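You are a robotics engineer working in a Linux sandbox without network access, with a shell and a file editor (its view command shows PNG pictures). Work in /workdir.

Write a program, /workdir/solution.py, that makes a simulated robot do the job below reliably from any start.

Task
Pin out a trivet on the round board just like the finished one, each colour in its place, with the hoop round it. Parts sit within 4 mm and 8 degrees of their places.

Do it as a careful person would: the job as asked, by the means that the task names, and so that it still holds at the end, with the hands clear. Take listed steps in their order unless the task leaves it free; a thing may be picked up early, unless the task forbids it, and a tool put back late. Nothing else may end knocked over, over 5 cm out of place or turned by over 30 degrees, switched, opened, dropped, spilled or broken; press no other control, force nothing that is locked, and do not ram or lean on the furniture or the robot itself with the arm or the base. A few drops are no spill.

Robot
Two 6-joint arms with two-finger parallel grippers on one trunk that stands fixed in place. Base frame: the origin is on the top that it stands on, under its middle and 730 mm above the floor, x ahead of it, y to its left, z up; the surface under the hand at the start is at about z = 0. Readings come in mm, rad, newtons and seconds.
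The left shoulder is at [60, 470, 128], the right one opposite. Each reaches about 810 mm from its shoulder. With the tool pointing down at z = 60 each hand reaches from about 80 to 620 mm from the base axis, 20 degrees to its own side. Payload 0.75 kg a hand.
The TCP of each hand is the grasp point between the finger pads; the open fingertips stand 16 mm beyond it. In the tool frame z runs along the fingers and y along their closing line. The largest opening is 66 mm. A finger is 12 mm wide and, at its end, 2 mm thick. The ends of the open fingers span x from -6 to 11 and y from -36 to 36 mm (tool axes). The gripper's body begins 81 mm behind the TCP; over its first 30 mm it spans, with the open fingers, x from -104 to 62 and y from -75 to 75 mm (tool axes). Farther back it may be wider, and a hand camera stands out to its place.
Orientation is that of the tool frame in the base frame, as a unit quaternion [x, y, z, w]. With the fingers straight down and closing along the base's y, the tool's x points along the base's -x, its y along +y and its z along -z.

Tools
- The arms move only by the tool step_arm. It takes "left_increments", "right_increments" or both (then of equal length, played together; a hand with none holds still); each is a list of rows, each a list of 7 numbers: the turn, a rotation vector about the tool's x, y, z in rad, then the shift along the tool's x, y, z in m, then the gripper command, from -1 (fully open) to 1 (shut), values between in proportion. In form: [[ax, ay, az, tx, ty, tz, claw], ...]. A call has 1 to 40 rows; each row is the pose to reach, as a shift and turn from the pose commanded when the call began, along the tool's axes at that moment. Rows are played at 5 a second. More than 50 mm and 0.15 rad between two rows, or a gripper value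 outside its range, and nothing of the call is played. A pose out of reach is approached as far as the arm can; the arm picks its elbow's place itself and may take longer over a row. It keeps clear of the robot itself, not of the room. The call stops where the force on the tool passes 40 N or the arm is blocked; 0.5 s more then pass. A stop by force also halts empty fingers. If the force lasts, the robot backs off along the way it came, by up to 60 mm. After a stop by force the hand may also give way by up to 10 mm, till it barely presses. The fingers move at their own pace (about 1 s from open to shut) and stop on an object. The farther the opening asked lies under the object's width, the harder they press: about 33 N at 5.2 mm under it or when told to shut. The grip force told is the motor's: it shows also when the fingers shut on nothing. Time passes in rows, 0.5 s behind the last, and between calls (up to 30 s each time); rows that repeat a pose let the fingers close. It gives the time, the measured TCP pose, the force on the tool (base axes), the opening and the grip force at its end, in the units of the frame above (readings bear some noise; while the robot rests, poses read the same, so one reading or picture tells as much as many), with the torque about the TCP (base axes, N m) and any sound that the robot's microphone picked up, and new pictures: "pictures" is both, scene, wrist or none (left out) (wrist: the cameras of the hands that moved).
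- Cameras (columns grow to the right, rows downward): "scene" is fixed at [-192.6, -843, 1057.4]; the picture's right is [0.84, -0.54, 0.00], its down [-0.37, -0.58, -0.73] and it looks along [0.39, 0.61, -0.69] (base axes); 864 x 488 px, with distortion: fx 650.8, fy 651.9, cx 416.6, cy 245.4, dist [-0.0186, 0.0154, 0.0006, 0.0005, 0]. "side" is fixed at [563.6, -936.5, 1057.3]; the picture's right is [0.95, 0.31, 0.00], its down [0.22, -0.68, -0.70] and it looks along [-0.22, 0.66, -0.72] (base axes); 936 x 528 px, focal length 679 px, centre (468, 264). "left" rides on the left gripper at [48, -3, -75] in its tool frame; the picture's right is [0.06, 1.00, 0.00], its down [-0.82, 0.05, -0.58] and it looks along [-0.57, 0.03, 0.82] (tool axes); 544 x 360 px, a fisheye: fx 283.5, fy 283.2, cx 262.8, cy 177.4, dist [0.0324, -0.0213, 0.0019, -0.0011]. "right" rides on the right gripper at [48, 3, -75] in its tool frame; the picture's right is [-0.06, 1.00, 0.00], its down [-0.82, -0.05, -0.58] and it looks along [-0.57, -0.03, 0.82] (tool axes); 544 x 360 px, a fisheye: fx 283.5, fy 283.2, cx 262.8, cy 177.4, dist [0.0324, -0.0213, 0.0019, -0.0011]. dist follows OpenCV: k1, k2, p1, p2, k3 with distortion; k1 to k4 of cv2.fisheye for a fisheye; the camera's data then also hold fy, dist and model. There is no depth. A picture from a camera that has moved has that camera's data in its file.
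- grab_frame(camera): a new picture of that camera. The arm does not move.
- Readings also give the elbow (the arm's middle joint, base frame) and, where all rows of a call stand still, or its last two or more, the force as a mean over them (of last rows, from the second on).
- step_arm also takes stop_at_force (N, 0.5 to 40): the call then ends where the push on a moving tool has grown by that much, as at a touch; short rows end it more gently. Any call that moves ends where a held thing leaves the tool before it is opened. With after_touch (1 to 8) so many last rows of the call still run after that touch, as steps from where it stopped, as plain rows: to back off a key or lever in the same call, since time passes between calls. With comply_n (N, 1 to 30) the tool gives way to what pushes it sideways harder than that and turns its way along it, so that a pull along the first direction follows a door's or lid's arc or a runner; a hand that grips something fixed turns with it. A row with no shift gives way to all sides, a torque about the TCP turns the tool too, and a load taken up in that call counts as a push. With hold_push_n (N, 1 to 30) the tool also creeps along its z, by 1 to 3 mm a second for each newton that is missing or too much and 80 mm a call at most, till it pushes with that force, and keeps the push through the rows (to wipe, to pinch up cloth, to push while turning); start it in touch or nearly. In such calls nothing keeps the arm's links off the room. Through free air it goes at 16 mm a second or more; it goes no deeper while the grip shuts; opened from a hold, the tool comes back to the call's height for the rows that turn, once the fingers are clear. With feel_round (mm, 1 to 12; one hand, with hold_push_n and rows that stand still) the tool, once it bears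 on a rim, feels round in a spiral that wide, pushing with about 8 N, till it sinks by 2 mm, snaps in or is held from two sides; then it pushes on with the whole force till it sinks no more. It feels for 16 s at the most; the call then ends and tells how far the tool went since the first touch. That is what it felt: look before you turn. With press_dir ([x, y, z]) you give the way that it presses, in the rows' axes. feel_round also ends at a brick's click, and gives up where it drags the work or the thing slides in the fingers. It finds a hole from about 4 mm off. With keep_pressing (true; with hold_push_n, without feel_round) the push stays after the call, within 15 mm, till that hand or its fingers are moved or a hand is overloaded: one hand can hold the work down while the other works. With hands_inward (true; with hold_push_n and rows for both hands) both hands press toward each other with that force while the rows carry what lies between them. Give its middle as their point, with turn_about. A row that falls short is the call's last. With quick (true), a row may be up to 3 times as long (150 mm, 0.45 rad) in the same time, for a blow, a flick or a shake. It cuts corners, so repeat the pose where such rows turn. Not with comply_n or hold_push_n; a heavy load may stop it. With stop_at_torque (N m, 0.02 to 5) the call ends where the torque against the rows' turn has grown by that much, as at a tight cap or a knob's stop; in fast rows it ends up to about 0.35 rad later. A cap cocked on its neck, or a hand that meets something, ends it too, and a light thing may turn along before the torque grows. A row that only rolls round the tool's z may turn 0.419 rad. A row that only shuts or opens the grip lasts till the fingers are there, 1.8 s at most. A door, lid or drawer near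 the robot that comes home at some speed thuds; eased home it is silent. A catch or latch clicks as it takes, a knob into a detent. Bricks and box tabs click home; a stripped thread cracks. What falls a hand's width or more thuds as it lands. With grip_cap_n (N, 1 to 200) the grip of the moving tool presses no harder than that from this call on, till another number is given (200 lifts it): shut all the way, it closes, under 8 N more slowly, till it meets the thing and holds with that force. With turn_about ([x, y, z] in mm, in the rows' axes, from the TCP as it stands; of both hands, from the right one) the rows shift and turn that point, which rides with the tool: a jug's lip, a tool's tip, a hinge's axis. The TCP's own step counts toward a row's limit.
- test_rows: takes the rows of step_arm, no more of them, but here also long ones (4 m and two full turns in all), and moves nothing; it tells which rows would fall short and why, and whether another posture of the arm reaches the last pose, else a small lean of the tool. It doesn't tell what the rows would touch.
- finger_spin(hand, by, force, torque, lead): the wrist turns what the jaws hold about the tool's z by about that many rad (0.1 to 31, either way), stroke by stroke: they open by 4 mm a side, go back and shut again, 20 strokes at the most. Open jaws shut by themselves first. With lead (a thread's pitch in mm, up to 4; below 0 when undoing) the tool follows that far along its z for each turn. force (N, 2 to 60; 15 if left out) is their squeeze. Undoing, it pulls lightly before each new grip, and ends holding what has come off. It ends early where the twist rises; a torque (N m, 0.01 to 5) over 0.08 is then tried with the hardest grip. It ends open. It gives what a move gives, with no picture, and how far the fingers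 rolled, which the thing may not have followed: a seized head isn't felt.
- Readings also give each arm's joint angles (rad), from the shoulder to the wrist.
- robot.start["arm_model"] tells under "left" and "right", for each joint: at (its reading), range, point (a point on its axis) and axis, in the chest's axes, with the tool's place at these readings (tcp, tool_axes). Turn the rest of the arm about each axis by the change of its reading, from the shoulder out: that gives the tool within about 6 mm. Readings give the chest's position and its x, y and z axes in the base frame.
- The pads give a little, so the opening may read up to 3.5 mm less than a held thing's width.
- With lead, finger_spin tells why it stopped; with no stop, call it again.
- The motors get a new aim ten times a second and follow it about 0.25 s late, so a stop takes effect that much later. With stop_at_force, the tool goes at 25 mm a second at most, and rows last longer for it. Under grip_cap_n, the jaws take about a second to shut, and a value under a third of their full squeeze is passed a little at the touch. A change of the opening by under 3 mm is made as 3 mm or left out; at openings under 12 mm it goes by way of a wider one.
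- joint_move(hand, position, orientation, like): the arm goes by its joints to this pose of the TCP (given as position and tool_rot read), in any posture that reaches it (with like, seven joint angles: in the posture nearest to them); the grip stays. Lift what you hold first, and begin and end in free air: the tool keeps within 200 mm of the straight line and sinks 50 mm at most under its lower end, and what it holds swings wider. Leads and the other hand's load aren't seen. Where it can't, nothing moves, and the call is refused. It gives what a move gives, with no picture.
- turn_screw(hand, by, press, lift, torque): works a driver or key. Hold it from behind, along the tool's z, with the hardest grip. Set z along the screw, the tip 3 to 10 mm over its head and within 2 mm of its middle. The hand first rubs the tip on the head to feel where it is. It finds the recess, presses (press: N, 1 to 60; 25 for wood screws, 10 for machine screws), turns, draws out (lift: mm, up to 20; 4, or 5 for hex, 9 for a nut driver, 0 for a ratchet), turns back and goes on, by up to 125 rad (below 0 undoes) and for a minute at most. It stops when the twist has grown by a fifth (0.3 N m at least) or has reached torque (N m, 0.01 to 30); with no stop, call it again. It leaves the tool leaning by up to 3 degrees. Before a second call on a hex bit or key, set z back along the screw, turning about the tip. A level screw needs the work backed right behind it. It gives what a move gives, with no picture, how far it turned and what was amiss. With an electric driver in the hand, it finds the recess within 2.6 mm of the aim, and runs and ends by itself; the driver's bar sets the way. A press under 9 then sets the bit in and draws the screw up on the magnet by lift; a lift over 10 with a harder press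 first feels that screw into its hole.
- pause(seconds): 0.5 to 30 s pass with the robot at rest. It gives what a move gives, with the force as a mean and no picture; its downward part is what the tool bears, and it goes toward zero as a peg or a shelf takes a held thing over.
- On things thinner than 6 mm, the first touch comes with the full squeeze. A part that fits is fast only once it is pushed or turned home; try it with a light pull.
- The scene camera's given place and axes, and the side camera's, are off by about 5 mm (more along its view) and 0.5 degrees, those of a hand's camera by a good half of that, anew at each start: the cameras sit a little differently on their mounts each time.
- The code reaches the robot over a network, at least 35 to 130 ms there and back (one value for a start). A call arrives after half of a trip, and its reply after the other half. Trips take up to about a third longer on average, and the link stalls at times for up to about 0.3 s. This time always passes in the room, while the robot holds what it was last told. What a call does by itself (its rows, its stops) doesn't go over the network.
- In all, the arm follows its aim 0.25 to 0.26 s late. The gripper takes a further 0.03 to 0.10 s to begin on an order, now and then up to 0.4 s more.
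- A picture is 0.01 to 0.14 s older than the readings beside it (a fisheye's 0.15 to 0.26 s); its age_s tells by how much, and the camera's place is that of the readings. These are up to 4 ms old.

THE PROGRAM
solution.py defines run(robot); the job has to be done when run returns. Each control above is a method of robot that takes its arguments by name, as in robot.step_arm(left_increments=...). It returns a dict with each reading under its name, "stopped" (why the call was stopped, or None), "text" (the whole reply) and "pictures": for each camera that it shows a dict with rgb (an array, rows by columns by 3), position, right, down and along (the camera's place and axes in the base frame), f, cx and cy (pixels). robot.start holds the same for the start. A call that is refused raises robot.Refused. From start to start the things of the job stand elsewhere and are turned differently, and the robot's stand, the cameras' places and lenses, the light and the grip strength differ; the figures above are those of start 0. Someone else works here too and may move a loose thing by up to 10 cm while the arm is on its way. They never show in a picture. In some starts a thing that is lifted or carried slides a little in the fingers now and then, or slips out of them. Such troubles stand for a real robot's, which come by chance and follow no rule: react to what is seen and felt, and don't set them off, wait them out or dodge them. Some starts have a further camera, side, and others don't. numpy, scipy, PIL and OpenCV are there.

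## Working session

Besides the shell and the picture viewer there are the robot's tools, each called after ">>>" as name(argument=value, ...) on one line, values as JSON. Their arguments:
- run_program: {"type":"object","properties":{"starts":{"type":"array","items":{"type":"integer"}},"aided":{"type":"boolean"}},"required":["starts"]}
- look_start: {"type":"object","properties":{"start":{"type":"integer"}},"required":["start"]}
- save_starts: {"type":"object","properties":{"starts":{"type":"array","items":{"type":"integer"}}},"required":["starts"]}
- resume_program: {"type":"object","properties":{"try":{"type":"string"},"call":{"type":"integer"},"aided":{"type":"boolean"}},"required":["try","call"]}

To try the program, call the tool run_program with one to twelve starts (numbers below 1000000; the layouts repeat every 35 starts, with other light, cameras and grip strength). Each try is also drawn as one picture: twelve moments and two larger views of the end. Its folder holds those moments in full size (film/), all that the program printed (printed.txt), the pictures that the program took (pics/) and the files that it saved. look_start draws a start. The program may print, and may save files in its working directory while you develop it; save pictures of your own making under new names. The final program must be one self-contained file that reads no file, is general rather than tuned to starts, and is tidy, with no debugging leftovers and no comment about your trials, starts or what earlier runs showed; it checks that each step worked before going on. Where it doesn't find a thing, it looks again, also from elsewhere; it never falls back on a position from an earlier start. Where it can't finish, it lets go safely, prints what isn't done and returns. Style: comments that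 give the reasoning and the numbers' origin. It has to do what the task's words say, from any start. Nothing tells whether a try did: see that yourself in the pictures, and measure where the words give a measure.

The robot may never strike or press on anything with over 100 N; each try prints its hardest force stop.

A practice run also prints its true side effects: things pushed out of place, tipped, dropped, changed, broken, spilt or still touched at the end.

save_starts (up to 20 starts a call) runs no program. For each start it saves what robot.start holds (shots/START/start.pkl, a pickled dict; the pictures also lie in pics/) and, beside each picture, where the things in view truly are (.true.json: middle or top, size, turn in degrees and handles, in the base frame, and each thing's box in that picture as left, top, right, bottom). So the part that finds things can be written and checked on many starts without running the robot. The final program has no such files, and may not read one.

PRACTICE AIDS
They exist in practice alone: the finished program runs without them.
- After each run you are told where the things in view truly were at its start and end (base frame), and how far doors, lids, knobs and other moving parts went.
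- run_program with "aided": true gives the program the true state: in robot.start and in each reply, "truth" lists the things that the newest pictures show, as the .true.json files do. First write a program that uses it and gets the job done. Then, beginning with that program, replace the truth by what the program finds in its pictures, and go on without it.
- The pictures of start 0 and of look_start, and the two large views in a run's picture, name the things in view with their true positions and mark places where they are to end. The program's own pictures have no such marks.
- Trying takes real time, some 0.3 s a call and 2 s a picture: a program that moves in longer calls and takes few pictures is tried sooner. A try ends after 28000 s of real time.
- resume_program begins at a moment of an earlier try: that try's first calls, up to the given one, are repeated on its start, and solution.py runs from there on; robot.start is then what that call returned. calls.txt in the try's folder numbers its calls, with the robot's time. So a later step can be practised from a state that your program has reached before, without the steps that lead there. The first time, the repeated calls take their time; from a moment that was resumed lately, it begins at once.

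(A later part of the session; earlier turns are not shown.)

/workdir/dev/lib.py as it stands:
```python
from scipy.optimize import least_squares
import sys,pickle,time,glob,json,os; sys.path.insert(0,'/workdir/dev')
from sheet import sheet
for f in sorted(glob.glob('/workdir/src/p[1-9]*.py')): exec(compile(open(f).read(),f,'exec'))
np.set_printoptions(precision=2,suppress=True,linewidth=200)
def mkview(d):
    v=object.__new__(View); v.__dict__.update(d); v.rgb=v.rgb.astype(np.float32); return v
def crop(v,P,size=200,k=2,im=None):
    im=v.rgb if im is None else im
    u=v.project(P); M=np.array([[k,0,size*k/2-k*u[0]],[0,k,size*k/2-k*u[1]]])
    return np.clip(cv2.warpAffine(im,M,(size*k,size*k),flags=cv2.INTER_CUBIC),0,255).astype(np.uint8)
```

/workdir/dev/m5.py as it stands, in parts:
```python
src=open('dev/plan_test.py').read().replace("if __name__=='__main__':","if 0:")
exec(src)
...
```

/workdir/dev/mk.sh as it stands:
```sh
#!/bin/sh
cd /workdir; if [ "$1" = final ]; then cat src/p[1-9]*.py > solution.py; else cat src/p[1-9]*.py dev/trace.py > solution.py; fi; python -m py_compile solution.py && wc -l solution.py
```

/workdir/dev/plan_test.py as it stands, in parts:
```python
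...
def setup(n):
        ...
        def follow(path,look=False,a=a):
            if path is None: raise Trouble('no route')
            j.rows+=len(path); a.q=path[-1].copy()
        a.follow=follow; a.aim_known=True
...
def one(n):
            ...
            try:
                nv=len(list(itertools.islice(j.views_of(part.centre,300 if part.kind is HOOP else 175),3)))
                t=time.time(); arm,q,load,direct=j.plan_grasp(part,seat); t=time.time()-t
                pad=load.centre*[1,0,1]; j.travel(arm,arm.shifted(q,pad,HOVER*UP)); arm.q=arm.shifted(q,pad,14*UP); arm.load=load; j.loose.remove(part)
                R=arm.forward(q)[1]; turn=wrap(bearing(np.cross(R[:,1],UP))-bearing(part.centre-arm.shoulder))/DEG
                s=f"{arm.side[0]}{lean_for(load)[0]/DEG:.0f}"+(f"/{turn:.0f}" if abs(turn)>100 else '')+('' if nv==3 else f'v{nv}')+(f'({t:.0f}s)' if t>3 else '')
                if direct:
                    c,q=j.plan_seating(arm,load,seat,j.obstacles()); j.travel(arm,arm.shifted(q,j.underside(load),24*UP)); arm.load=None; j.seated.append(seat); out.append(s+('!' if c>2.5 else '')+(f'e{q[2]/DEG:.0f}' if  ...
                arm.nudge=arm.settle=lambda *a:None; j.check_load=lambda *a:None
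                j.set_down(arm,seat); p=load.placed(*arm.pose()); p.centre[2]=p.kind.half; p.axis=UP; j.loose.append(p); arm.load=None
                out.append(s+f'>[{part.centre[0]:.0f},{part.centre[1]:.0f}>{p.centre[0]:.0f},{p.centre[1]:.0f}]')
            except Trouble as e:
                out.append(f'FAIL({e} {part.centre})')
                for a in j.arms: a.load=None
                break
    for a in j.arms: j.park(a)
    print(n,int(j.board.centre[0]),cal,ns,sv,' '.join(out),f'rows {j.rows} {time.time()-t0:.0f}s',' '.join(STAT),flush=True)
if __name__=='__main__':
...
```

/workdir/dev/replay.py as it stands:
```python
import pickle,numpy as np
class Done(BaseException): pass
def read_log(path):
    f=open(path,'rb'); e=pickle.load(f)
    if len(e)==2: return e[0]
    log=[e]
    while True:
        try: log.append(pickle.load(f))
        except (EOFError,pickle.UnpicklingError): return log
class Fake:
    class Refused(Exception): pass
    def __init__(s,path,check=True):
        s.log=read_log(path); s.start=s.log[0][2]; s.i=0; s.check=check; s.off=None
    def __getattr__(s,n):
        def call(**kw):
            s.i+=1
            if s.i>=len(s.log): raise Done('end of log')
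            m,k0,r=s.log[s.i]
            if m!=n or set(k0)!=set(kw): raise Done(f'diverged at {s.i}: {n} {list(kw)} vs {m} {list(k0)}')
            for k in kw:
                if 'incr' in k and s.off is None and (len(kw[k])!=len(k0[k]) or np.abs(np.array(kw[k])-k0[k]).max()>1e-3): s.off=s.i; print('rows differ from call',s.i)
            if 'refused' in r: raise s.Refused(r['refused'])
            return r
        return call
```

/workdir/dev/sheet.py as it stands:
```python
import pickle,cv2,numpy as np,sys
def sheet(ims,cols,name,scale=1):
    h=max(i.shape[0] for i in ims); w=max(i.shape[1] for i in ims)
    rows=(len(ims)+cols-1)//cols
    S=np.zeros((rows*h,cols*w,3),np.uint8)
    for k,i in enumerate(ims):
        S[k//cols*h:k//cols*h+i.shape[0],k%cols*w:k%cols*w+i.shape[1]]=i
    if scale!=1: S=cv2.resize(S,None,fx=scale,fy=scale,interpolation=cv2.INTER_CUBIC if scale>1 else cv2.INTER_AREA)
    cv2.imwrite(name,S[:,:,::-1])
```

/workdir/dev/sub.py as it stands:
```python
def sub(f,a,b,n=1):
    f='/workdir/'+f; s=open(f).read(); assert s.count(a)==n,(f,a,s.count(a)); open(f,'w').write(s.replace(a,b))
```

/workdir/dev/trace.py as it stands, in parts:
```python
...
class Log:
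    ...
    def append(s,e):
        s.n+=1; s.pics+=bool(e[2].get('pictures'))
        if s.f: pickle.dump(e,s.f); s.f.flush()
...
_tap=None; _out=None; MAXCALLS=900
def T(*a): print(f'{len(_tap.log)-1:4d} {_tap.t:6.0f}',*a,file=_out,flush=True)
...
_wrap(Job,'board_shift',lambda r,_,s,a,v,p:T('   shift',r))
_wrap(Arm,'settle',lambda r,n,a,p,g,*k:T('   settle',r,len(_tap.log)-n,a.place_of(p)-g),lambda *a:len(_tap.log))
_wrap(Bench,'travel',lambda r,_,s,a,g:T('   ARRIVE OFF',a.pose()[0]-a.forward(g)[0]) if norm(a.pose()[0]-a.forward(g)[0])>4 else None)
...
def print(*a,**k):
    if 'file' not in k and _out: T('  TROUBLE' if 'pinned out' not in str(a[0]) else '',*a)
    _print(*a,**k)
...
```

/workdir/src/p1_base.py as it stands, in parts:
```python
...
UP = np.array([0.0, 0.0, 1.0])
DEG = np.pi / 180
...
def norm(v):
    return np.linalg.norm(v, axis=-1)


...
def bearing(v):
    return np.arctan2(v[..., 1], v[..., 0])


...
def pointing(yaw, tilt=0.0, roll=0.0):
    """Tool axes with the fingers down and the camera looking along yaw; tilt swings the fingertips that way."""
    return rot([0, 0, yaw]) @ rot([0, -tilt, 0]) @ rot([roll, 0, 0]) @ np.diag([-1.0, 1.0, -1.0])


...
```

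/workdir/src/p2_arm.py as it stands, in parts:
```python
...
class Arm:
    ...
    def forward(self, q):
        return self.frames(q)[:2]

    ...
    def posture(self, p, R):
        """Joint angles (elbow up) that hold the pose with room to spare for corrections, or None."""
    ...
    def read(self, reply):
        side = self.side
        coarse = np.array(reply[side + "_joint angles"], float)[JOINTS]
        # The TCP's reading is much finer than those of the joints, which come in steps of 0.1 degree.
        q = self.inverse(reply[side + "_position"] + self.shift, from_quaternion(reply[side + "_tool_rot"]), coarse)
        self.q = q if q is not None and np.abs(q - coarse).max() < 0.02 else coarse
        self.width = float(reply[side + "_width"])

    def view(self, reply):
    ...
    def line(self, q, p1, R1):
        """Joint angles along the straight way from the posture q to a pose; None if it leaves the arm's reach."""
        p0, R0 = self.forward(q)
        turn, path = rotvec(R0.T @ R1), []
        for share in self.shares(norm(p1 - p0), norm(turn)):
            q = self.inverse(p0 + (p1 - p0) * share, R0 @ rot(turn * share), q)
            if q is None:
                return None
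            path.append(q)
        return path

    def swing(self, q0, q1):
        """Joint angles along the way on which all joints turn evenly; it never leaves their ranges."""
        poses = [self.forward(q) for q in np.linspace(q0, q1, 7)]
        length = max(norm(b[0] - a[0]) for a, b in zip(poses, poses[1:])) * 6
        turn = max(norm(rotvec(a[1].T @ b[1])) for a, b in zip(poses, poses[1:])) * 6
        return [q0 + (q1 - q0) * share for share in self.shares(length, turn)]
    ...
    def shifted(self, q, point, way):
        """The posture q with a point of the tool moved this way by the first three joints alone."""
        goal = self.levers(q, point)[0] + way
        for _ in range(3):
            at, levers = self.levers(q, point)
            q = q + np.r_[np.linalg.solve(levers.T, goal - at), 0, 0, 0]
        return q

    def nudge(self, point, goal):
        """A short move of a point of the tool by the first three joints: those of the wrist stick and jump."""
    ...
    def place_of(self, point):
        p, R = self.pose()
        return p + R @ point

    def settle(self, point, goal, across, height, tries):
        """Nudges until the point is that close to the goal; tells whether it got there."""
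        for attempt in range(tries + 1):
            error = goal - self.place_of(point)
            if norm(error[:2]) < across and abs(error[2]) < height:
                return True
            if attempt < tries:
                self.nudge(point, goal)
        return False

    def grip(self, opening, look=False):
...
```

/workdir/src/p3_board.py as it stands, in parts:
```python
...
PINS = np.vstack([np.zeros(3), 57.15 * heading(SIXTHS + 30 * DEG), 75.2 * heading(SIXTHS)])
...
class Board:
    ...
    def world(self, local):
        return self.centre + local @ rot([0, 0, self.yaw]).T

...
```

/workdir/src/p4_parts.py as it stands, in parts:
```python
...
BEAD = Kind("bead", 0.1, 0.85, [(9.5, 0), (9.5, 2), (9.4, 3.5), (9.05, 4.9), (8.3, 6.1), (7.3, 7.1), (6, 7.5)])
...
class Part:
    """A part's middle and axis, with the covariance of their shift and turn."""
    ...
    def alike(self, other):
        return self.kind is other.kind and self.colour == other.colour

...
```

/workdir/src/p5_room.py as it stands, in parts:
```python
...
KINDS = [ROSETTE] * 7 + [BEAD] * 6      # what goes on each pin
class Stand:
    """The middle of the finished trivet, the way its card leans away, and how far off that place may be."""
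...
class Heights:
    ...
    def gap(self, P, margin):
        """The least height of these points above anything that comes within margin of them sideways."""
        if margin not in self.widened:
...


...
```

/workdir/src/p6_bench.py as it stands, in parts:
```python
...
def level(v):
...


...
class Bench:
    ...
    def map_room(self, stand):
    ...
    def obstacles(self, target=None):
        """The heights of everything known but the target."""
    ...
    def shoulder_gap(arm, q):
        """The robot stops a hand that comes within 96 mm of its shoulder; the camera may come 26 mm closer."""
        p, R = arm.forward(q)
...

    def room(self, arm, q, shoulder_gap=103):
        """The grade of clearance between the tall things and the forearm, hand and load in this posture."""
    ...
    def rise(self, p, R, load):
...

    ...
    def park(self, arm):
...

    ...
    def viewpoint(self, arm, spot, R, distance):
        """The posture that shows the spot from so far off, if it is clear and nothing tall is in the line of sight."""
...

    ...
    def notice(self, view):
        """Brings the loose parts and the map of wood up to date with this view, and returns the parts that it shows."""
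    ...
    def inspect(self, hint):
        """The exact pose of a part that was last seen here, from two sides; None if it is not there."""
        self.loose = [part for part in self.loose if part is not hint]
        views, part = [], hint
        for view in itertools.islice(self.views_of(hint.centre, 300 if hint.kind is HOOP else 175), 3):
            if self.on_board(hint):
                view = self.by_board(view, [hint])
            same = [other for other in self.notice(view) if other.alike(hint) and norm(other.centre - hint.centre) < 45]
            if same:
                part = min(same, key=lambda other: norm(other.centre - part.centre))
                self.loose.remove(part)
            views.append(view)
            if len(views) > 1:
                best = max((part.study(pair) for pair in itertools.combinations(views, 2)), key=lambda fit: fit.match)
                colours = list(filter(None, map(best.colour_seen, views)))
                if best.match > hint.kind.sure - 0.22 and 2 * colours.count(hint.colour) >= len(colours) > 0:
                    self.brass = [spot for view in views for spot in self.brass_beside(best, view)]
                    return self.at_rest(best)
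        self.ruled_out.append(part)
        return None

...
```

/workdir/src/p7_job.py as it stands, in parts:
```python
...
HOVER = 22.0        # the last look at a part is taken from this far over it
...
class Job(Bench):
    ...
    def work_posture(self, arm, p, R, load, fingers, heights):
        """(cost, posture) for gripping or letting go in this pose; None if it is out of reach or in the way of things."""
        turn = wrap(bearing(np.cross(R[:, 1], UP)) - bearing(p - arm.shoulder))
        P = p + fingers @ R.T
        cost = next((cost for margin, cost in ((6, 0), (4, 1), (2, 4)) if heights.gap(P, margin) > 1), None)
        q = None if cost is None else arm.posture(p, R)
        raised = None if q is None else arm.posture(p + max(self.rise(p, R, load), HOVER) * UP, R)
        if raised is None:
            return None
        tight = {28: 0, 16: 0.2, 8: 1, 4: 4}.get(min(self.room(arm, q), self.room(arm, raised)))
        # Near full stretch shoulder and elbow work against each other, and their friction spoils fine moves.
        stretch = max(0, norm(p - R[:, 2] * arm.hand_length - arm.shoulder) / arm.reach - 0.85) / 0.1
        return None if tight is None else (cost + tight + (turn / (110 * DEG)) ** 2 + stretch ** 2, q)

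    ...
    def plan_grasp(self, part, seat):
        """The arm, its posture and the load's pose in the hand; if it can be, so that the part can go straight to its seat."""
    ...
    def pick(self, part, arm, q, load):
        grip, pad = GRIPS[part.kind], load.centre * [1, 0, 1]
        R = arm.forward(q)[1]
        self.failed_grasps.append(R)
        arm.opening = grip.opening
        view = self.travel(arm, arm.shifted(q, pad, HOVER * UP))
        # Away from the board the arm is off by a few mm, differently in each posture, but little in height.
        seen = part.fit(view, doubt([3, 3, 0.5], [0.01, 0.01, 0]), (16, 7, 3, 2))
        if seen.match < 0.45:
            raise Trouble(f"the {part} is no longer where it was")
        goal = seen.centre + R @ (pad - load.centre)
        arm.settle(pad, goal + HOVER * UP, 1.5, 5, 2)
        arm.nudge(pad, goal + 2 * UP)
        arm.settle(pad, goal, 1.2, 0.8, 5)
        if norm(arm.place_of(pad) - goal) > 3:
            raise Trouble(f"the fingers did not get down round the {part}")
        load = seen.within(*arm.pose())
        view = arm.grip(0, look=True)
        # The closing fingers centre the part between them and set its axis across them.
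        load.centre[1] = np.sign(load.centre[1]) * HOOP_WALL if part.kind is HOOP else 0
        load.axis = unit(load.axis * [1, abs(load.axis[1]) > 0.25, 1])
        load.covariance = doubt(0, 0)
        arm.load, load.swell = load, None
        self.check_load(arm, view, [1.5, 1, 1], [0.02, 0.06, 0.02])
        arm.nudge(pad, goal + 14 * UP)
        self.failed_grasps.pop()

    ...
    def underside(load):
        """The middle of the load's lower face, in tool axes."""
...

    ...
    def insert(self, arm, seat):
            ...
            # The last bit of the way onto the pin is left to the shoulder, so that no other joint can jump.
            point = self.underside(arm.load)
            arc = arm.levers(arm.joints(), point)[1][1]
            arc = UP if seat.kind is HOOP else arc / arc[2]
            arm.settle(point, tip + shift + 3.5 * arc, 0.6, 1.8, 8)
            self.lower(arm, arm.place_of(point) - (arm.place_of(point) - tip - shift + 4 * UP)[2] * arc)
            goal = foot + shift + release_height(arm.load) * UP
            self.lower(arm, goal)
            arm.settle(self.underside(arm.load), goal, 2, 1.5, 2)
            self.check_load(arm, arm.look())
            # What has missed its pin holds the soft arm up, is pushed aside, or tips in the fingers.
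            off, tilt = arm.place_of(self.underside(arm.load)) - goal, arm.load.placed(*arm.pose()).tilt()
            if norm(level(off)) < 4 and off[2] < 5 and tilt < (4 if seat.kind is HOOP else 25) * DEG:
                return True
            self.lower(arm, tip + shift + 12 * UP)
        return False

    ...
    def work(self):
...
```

```bash
cd /workdir && cat > dev/n4.py <<'E'
exec(open('dev/lib.py').read())
from replay import read_log
out=[]
for run in sorted(glob.glob('runs/01[3-9]_*')):
    L=open(run+'/trace.txt').read().split('\n'); log=read_log(run+'/log.pkl'); kind=None; prev=''; stage=None; k=0
    for l in L:
        w=l.split()
        if len(w)<3: continue
        if w[2]=='FILL': kind=w[4]
        if w[2]=='grasp': side=w[3]; k=0
        if w[2]=='settle':
            stage='tip' if 'shift' in prev else ['hover','grasp'][k] if k<2 else 'seat'; k+=1
            i=int(w[0]); n=int(w[4])
            for c in range(i-n,i+1):
                r=log[c][2]
                if side+'_position' in r and log[c][0]=='step_arm': out.append((kind,stage,r[side+'_contact_force'][2],run[5:],c,r[side+'_position'][2]-log[c-1][2].get(side+'_position',[0,0,np.nan])[2]))
        prev=l
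pickle.dump(out,open('/tmp/n4.pkl','wb'))
for kind in('rosette','bead','hoop'):
    for s in('hover','grasp','tip','seat'):
        X=np.array([o[2] for o in out if o[0]==kind and o[1]==s]); print(kind,s,len(X),np.percentile(X,[0,10,50,90,97,99,100]).round(0),'>14:',(X>14).sum())
print([(o[0],o[1],round(o[2]),o[3][4:],o[4],round(o[5],1)) for o in out if o[2]>14][:60])
E
python dev/n4.py
```

```text
rosette hover 479 [-8. -1.  4.  5.  6.  6.  6.] >14: 0
rosette grasp 933 [-8. -3.  1.  4.  5.  5. 17.] >14: 1
rosette tip 1000 [-9. -5. -1.  3.  4.  5.  6.] >14: 0
rosette seat 486 [-9. -6.  1.  4.  5.  9. 17.] >14: 2
bead hover 481 [-7. -2.  4.  5.  6.  6.  7.] >14: 0
bead grasp 855 [-8. -4.  1.  4.  7. 11. 24.] >14: 5
bead tip 1176 [-10.  -5.  -1.   3.   4.   5.  12.] >14: 0
bead seat 452 [-10.  -5.   1.   4.   6.  11.  18.] >14: 2
hoop hover 88 [-5. -1.  4.  5.  5.  5.  6.] >14: 0
hoop grasp 149 [-7. -5.  1.  3.  4.  4.  8.] >14: 0
hoop tip 202 [-7. -5. -1.  2.  4.  4.  4.] >14: 0
hoop seat 72 [-6. -2.  4.  5.  5.  8.  9.] >14: 0
[('bead', 'grasp', 20, 'start114', 243, 0.0), ('bead', 'grasp', 21, 'start114', 244, 0.0), ('bead', 'grasp', 21, 'start114', 245, 0.1), ('bead', 'grasp', 24, 'start114', 246, 0.0), ('bead', 'seat', 15, 'start150', 271, -4.6), ('bead', 'seat', 18, 'start150', 272, -12.3), ('bead', 'grasp', 15, 'start526', 241, 0.0), ('rosette', 'seat', 15, 'start530', 58, -4.8), ('rosette', 'seat', 17, 'start530', 59, -4.7), ('rosette', 'grasp', 17, 'start530', 78, 0.0)]
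```

```bash
cd /workdir && python - <<'E'
exec(open('dev/sub.py').read())
f='src/p2_arm.py'
sub(f,'''        self.width = float(reply[side + "_width"])
''','''        self.width, self.borne = float(reply[side + "_width"]), float(reply[side + "_contact_force"][2])
''')
sub(f,'''    def settle(self, point, goal, across, height, tries):
        """Nudges until the point is that close to the goal; tells whether it got there."""
        for attempt in range(tries + 1):
            error = goal - self.place_of(point)
            if norm(error[:2]) < across and abs(error[2]) < height:
                return True
            if attempt < tries:
                self.nudge(point, goal)
        return False
''','''    def settle(self, point, goal, across, height, tries, press=False):
        """Nudges until the point is that close to the goal. Unless it may press, it stops just over what it meets."""
        for _ in range(tries):
            # In free air the joints' friction reads as an upward force of 7 N at most.
            if self.borne > 10 and not press:
                goal = np.r_[goal[:2], self.place_of(point)[2] + height + 0.2]
            error = goal - self.place_of(point)
            if norm(error[:2]) < across and abs(error[2]) < height:
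                return
            self.nudge(point, goal)
''')
f='src/p7_job.py'
sub(f,"arm.settle(self.underside(arm.load), goal, 2, 1.5, 2)","arm.settle(self.underside(arm.load), goal, 2, 1.5, 2, press=True)")
sub(f,'''        arm.settle(pad, goal, 1.2, 0.8, 5)
        if norm(arm.place_of(pad) - goal) > 3:
''','''        arm.settle(pad, goal, 1.2, 0.8, 6)
        # Fingertips that have landed on the part stay 5 mm or more too high.
        off = arm.place_of(pad) - goal
        if norm(level(off)) > 3 or abs(off[2]) > 4.5:
''')
sub(f,'''        raised = None if q is None else arm.posture(p + max(self.rise(p, R, load), HOVER) * UP, R)
        if raised is None:
            return None
        tight = {28: 0, 16: 0.2, 8: 1, 4: 4}.get(min(self.room(arm, q), self.room(arm, raised)))
''','''        if q is None:
            return None
        # The last bit down is done without the wrist, so the hand leans differently above the work.
        hover = arm.shifted(q, load.centre * [1, 0, 1], HOVER * UP)
        above, lean = arm.forward(hover)
        raised = arm.posture(above + max(self.rise(above, lean, load), 0) * UP, lean)
        if raised is None:
            return None
        tight = {28: 0, 16: 0.2, 8: 1, 4: 4}.get(min(self.room(arm, posture) for posture in (q, hover, raised)))
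''')
sub('dev/trace.py',"""lambda r,n,a,p,g,*k:T('   settle',r,len(_tap.log)-n,a.place_of(p)-g),lambda *a:len(_tap.log))""","""lambda r,n,a,p,g,*k,**kw:T('   settle',norm((a.place_of(p)-g)[:2])<k[0] and abs((a.place_of(p)-g)[2])<k[1],len(_tap.log)-n,a.place_of(p)-g,f'F{a.borne:.0f}'),lambda *a,**k:len(_tap.log))""")
sub('dev/plan_test.py',"j.rows+=len(path);","j.rows+=len(path); j.sg=min(getattr(j,'sg',999),*(j.shoulder_gap(a,q) for q in path));")
sub('dev/plan_test.py',"f'rows {j.rows} ","f'sg {j.sg:.0f} rows {j.rows} ")
sub('dev/plan_test.py',"arm.nudge=arm.settle=lambda *a:None","arm.nudge=arm.settle=lambda *a,**k:None")
E
grep -n "settle(" src/*.py; (OMP_NUM_THREADS=1 python dev/plan_test.py $(seq 0 17) > /tmp/a.txt 2>&1 & OMP_NUM_THREADS=1 python dev/plan_test.py $(seq 18 34) > /tmp/b.txt 2>&1; wait); cat /tmp/a.txt /tmp/b.txt | sed 's/l6 l6 l6 l6 l6 l6 l6//' | cut -c1-200
```

```text
src/p2_arm.py:257:    def settle(self, point, goal, across, height, tries, press=False):
src/p7_job.py:148:        arm.settle(pad, goal + HOVER * UP, 1.5, 5, 2)
src/p7_job.py:150:        arm.settle(pad, goal, 1.2, 0.8, 6)
src/p7_job.py:245:            arm.settle(point, tip + shift + 3.5 * arc, 0.6, 1.8, 8)
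src/p7_job.py:249:            arm.settle(self.underside(arm.load), goal, 2, 1.5, 2, press=True)
src/p7_job.py:277:                arm.settle(arm.load.centre, spot + height * UP, 3, 1, 3)
0 280 [7, 6] 37 15  l-0 l12 r-24/155 r-0 r-0 r-0 r-0 sg 107 rows 2183 16s 79/72:1.2
1 280 [7, 6] 39 15  l6 l12 r12e49 l-12/113 r-6 r-24 r-0 sg 103 rows 2362 17s 
2 280 [7, 6] 40 14  l-0 l-0 l-0 r-0 r-0 r-0 r-0 sg 106 rows 1854 11s 
3 280 [7, 6] 37 15  l6 l-0 l-0 r-0 r-6 r-0 r-0 sg 107 rows 2052 12s 
4 280 [7, 6] 39 15  l-0 l-0 r12e49 r-0 r-0 r-0 r-0 sg 106 rows 2043 13s 
5 280 [7, 6] 34 15  r12 l-0 l-0 r-0 r-0 r-0 r-0 sg 107 rows 2010 11s 
6 280 [7, 6] 37 15  l6 l6 r12e49 l-18(3s) r-6 r-0 r-0 sg 103 rows 2163 16s 
7 280 [7, 6] 39 14  l6 l6 l6 r-0 r-0 r-0 r-0 sg 105 rows 2004 12s 
8 280 [7, 6] 42 15  r18 l-0 r12e49 r-0 r-0 r-0 r-0 sg 102 rows 2020 13s 
9 230 [7, 8] 45 14 l6 l6 l6 l6 l6 l-6 l6 l-0 l6 r-12e50 l-0 r-0 r-0 r-0 sg 101 rows 2225 15s 49/37:0.8
10 280 [7, 6] 33 15  r6e44 l12 r-12!e41 r-0 r-0 r-18 r-0 sg 102 rows 2104 17s 
11 280 [7, 6] 38 15  r12 l6 r12e49 r-0 r-0 r-0 r-0 sg 106 rows 1920 15s 
12 280 [7, 6] 34 15  l-0 l6 l-24 r-0 r-0 r-0 r-0 sg 106 rows 2261 12s 
13 280 [7, 6] 36 15  r12 l-0 l-0 r-0 r-18 r-0 r-0 sg 102 rows 2132 14s 
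14 280 [7, 6] 44 15  l-12 r24 l-0 r-0 l-6(4s) r-0 r-0 sg 106 rows 2230 15s 
15 280 [7, 6] 44 15  l-0 l-0 l6 r-0 r-0 r-0 r-0 sg 105 rows 2005 12s 
16 280 [7, 6] 48 14  r6e43 l-18/109 l6 r-0 r-0 r-12 r-0 sg 101 rows 2103 15s 36/20:0.4
17 330 [8, 6] 33 15 l6 l6 l6 l6 l6 l12 l12 r12e41 l-0 l-0 FAIL(no hand can get at the green bead [250.  -85.    9.5]) r-0 FAIL(no hand can get at the green bead [250.  -85.    9.5]) r-0 sg 121 rows 19
18 330 [8, 6] 31 15 l6 l6 l12 l6 l6 l12 l12 r12e41 l18 r12e37 l-0 r-0 r-0 r-0 sg 102 rows 2019 16s 
19 280 [7, 6] 33 15  l6 l-24 r12e49 r-0 r-0 r-12 r-0 sg 102 rows 2133 16s 
20 280 [7, 6] 41 15  r12 l-0 r6e32 l-24 r-6 r-0 r-0 sg 104 rows 2003 14s 
21 280 [7, 6] 36 15  r6e44 l-0 l-6 r-0 r-0 r-0 r-0 sg 107 rows 1987 13s 
22 280 [7, 6] 38 15  r6e44 l12 l-12 r-0 r-12/-121 r-0 r-0 sg 106 rows 2249 17s 
23 280 [7, 6] 40 15  r6e44 l6 r12e49 r-6 r-9>[179,-371>260,-120] r-0 r-0 r-0 sg 101 rows 2170 17s 
24 280 [7, 6] 33 15  r6e44 l6 r12e49 r-0 r-0 r-0 r-0 sg 107 rows 2009 13s 
25 230 [7, 8] 39 14 l6 l6 l6 l6 l6 l-6 l6 r6 l-12 r6e43 r-0 r-6 r-24 r-0 sg 101 rows 2235 19s 46/24:0.5
26 280 [7, 6] 41 15  r18 l-0 l-0 l-18 r-24 r-0 r-0 sg 102 rows 2189 14s 
27 280 [7, 6] 30 15  r6e44 l6 l-0 r-0 r-0 r-0 r-0 sg 106 rows 2004 12s 35/20:0.3
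28 280 [7, 6] 37 15  r6e44 l-0 l-0 r-0 r-0 r-0 r-0 sg 108 rows 2103 12s 
29 280 [7, 6] 32 15  r12 l12/-106 l-0 l-12 r-0 r-0 r-0 sg 106 rows 2054 13s 
30 280 [7, 6] 46 14  l-12(4s) l18(4s) r6e33 r-0 r-24 r-0 r-0! sg 103 rows 2156 21s 
31 230 [7, 8] 45 14 l6 l6 l6 l6 l6 l-6 l6 r12 l-0 r6e43 l-0 r-0 r-0 r-0 sg 101 rows 2058 13s 46/23:0.5
32 230 [7, 8] 42 14 l6 l6 l6 l6 l6 l-6 l6 l-0 l-6 r6e43 r-0 r-0 r-0 r-0 sg 103 rows 1969 12s 
33 330 [8, 6] 27 15 l6 l6 l6 l6 l6 l12 l12 l12 r24e46 r12e37 r-0 r-0 r-0 r-0 sg 109 rows 1992 19s 
34 280 [7, 6] 45 14  l12(4s) l-0 r12e49 r-0 r-0 r-0 r-0 sg 104 rows 2195 17s 
```

```bash
cd /workdir && cat > dev/n5.py <<'E'
exec(open('dev/plan_test.py').read().split("def one(n)")[0])
n=int(sys.argv[1]); j=setup(n)
for a in j.arms: j.park(a)
j.map_room(Stand(j.stand.middle,j.stand.yaw,8))
names=dict(s='striped',b='black',c='cream',r='red',g='green')
j.seats=[Part(k,names[c],p+k.half*UP) for k,c,p in zip(KINDS,'sbcrbcrcgcgcg',j.board.world(PINS))]
j.seated=j.seats[:7]; j.loose=[]; seat=j.seats[int(sys.argv[2])]; H=j.obstacles()
ys=range(210,-571,-30)
print('stand',j.stand.middle,'seat',seat.centre); print('     '+''.join(f'{abs(y)//10:<3d}' for y in ys))
for x in range(630,-91,-30):
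    row=''
    for y in ys:
        c=np.array([x,y,7.5])
        if H.gap(c[None]-7.5*UP,10)<0: row+='#  '; continue
        part=Part(BEAD,'green',c)
        try: arm,q,load,direct=j.plan_grasp(part,seat); s='.' if direct else 'i'
        except Trouble: s='X'
        nv=0
        if s!='X':
            for arm,yaw,tilt in itertools.product(j.arms,range(-120,121,30),(-25,-10,5,20,35)):
                nv+=j.viewpoint(arm,c,pointing(bearing(c-arm.shoulder)+yaw*DEG,tilt*DEG),175) is not None
                if nv>5: break
            if nv<=5: s+=str(nv)
        row+=f'{s:3}'
    print(f'{x:4d} '+row,flush=True)
E
(OMP_NUM_THREADS=1 timeout 570 python dev/n5.py 0 8 > /tmp/a.txt 2>&1 & OMP_NUM_THREADS=1 timeout 570 python dev/n5.py 31 10 > /tmp/b.txt 2>&1; wait); cat /tmp/a.txt /tmp/b.txt
```

```text
stand [536.68  87.   114.  ] seat [317.6  105.13  25.5 ]
     21 18 15 12 9  6  3  0  3  6  9  12 15 18 21 24 27 30 33 36 39 42 45 48 51 54 57 
 630 #  #  #  #  #  #  #  #  #  i1 i2 .4 .  .  .  .  .  .  .  .  .  .  .  .  .  .3 i1 
 600 #  #  #  #  #  #  #  #  #  i2 .4 .5 .  .  .  .  .  .  .  .  .  .  .  .  .  .  i2 
 570 #  #  #  #  #  #  #  #  #  i3 .5 .  .  .  .  .  .  .  .  .  .  .  .  .  .  .  i2 
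 540 #  #  #  #  #  #  #  #  #  i  .  .  .  .  .  .  .  .  .  .  .  .  .  .  .  .  i2 
 510 #  #  #  #  #  #  #  #  #  .  .  .  .  .  .  .  .  .  .  .  .  .  .  .  .  .  i3 
 480 #  #  #  #  #  #  #  #  #  #  .  .  .  .  .  .  .  .  .  .  .  .  .  .  .  .  i3 
 450 #  #  #  #  #  .  .  .  .  .  .  .  .  .  .  .  .  .  .  .  .  .  .  .  .  .  i3 
 420 .  .  .  .  .  .  .  .  .  .  .  .  .  .  .  .  .  .  .  .  .  .  .  .  .  .  i4 
 390 .  .  .  .  .  #  #  .  .  .  .  .  .  .  .  .  .  .  .  .  .  .  .  .  .  .  i3 
 360 .  .  .  #  #  #  #  #  #  .  .  .  .  .  .  .  .  .  .  .  .  .  .  .  .  .  i3 
 330 .  .  .  #  #  #  #  #  #  #  .  .  .  .  .  .  .  .  .  .  .  .  .  .  .  .  i3 
stand [468.92  71.   106.  ] seat [154.8  40.   25.5]
     21 18 15 12 9  6  3  0  3  6  9  12 15 18 21 24 27 30 33 36 39 42 45 48 51 54 57 
 630 i2 X  X  X  X  X  X  X  X  X  i1 .4 .  .  .  .  .  .  .  .  .  .  .  .  .  .3 i1 
 600 X  #  #  #  #  #  #  #  #  #  i1 .5 .  .  .  .  .  .  .  .  .  .  .  .  .  .  i2 
 570 #  #  #  #  #  #  #  #  #  #  .3 .  .  .  .  .  .  .  .  .  .  .  .  .  .  .  i2 
 540 #  #  #  #  #  #  #  #  #  #  .4 .  .  .  .  .  .  .  .  .  .  .  .  .  .  .  i2 
 510 #  #  #  #  #  #  #  #  #  #  .4 .  .  .  .  .  .  .  .  .  .  .  .  .  .  .  i3 
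 480 #  #  #  #  #  #  #  #  #  #  .  .  .  .  .  .  .  .  .  .  .  .  .  .  .  .  i3 
 450 X  #  #  #  #  #  #  #  #  #  .  .  .  .  .  .  .  .  .  .  .  .  .  .  .  .  i3 
 420 .  #  #  #  #  #  #  #  #  #  .  .  .  .  .  .  .  .  .  .  .  .  .  .  .  .  i4 
 390 .  #  #  #  #  #  #  #  #  #  .  .  .  .  .  .  .  .  .  .  .  .  .  .  .  .  i4 
 360 .  .  .  .  .  .  .  .  .  .  .  .  .  .  .  .  .  .  .  .  .  .  .  .  .  .  i3 
 330 .  .  .  .  #  #  #  #  .  .  .  .  .  .  .  .  .  .  .  .  .  .  .  .  .  .  i3 
 300 .  .  .  #  #  #  #  #  #  .  .  .  .  .  .  .  .  .  .  .  .  .  .  .  .  .  i2 
 270 .  .  .  #  #  #  #  #  #  #  .  .  .  .  .  .  .  .  .  .  .  .  .  .  .  .  i2 
 240 .  .  #  #  #  #  #  #  #  #  .  .  .  .  .  .  .  .  .  .  .  .  .  .  .  .4 i1 
 210 .  .  #  #  #  #  #  #  #  #  .  .  .  .  .  .  .  .  .  .  .  .  .  .  .4 i3 X  
 180 .  .  .  #  #  #  #  #  #  #  .  .  .  .  .  .  .  .  .  .  .  .  #  #  X  X  X  
 150 .  .  .  #  #  #  #  #  #  .  #  #  #  #  #  #  #  #  #  #  #  #  #  #  #  #  X  
 120 .  .  .  .  .  #  #  X  .  .  .  .  .  .  .  .  .  .  X  X  #  #  #  #  #  #  #  
  90 .  .  .  .  .  .  .  .  .  .  .  .  .  .  .  .  .  .  .  #  #  #  #  #  #  #  #  
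  60 .  .  .  .  .  .  #  #  #  .  .  .  .  .  .  .  .  .  .  #  #  #  #  #  #  #  #  
  30 .  .  .  .  .  #  #  #  #  #  .  .  .  .  .  .  .  .  .  #  #  #  #  #  #  #  #  
   0 .  .  .  .  .  #  #  #  #  #  .  .  .  .  .  .  .  .  .  .  #  #  #  #  #  #  #  
 -30 .  .  .  .  .  #  #  #  #  #  .  .  .  .  .  .  .  .  .  .  #  #  #  #  #  #  X  
 -60 .  .  .  .  .  .  #  #  #  .  .  .  .  .  .  .  .  .  .  .  .  .5 #  #  X  X  X  
 -90 .  .  .  .  .  .  .  .  .  .  .  .  .  .  .  .  .  .  .  .  .  .  .  .  .4 i1 X  
```

```bash
cd /workdir && for f in runs/01[2-9]*/trace.txt; do grep -A6 "no longer" $f | grep -E "inspect" | grep -v None | head -1 | sed "s#^#$(echo $f | cut -d/ -f2) #" | awk '{$2="";$3="";print}' | cut -c1-150; done
```

```text
012_start4   inspect [123.1 -18.5 11. ] -> cream bead [121.9 -19.2 7.7] t0 m0.93 [true cream [129.0, -19.0, 8.0] t0]
016_start631   inspect [ 403.7 -260.2 8.7] -> striped hoop [ 363.3 -307. 8.4] t0 m0.48 [true striped [358.0, -309.0, 8.0] t0]
016_start655   inspect [ 323.6 -308.8 7.9] -> striped hoop [ 351.3 -380.9 10.5] t4 m0.47 [true striped [359.0, -376.0, 8.0] t0]
016_start660   inspect [ 118.7 -267.2 7.5] -> cream bead [ 118.7 -267.3 7.5] t0 m0.94 [true cream [116.0, -267.0, 8.0] t0]
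```

```bash
cd /workdir && python - <<'E'
exec(open('dev/sub.py').read())
sub('src/p6_bench.py','''            same = [other for other in self.notice(view) if other.alike(hint) and norm(other.centre - hint.centre) < 45]
''','''            same = [other for other in self.notice(view)
                    if other.alike(hint) and norm(other.centre - hint.centre) < 35 + 1.2 * hint.kind.radius]
''')
E
dev/mk.sh
```

```text
1995 solution.py
```

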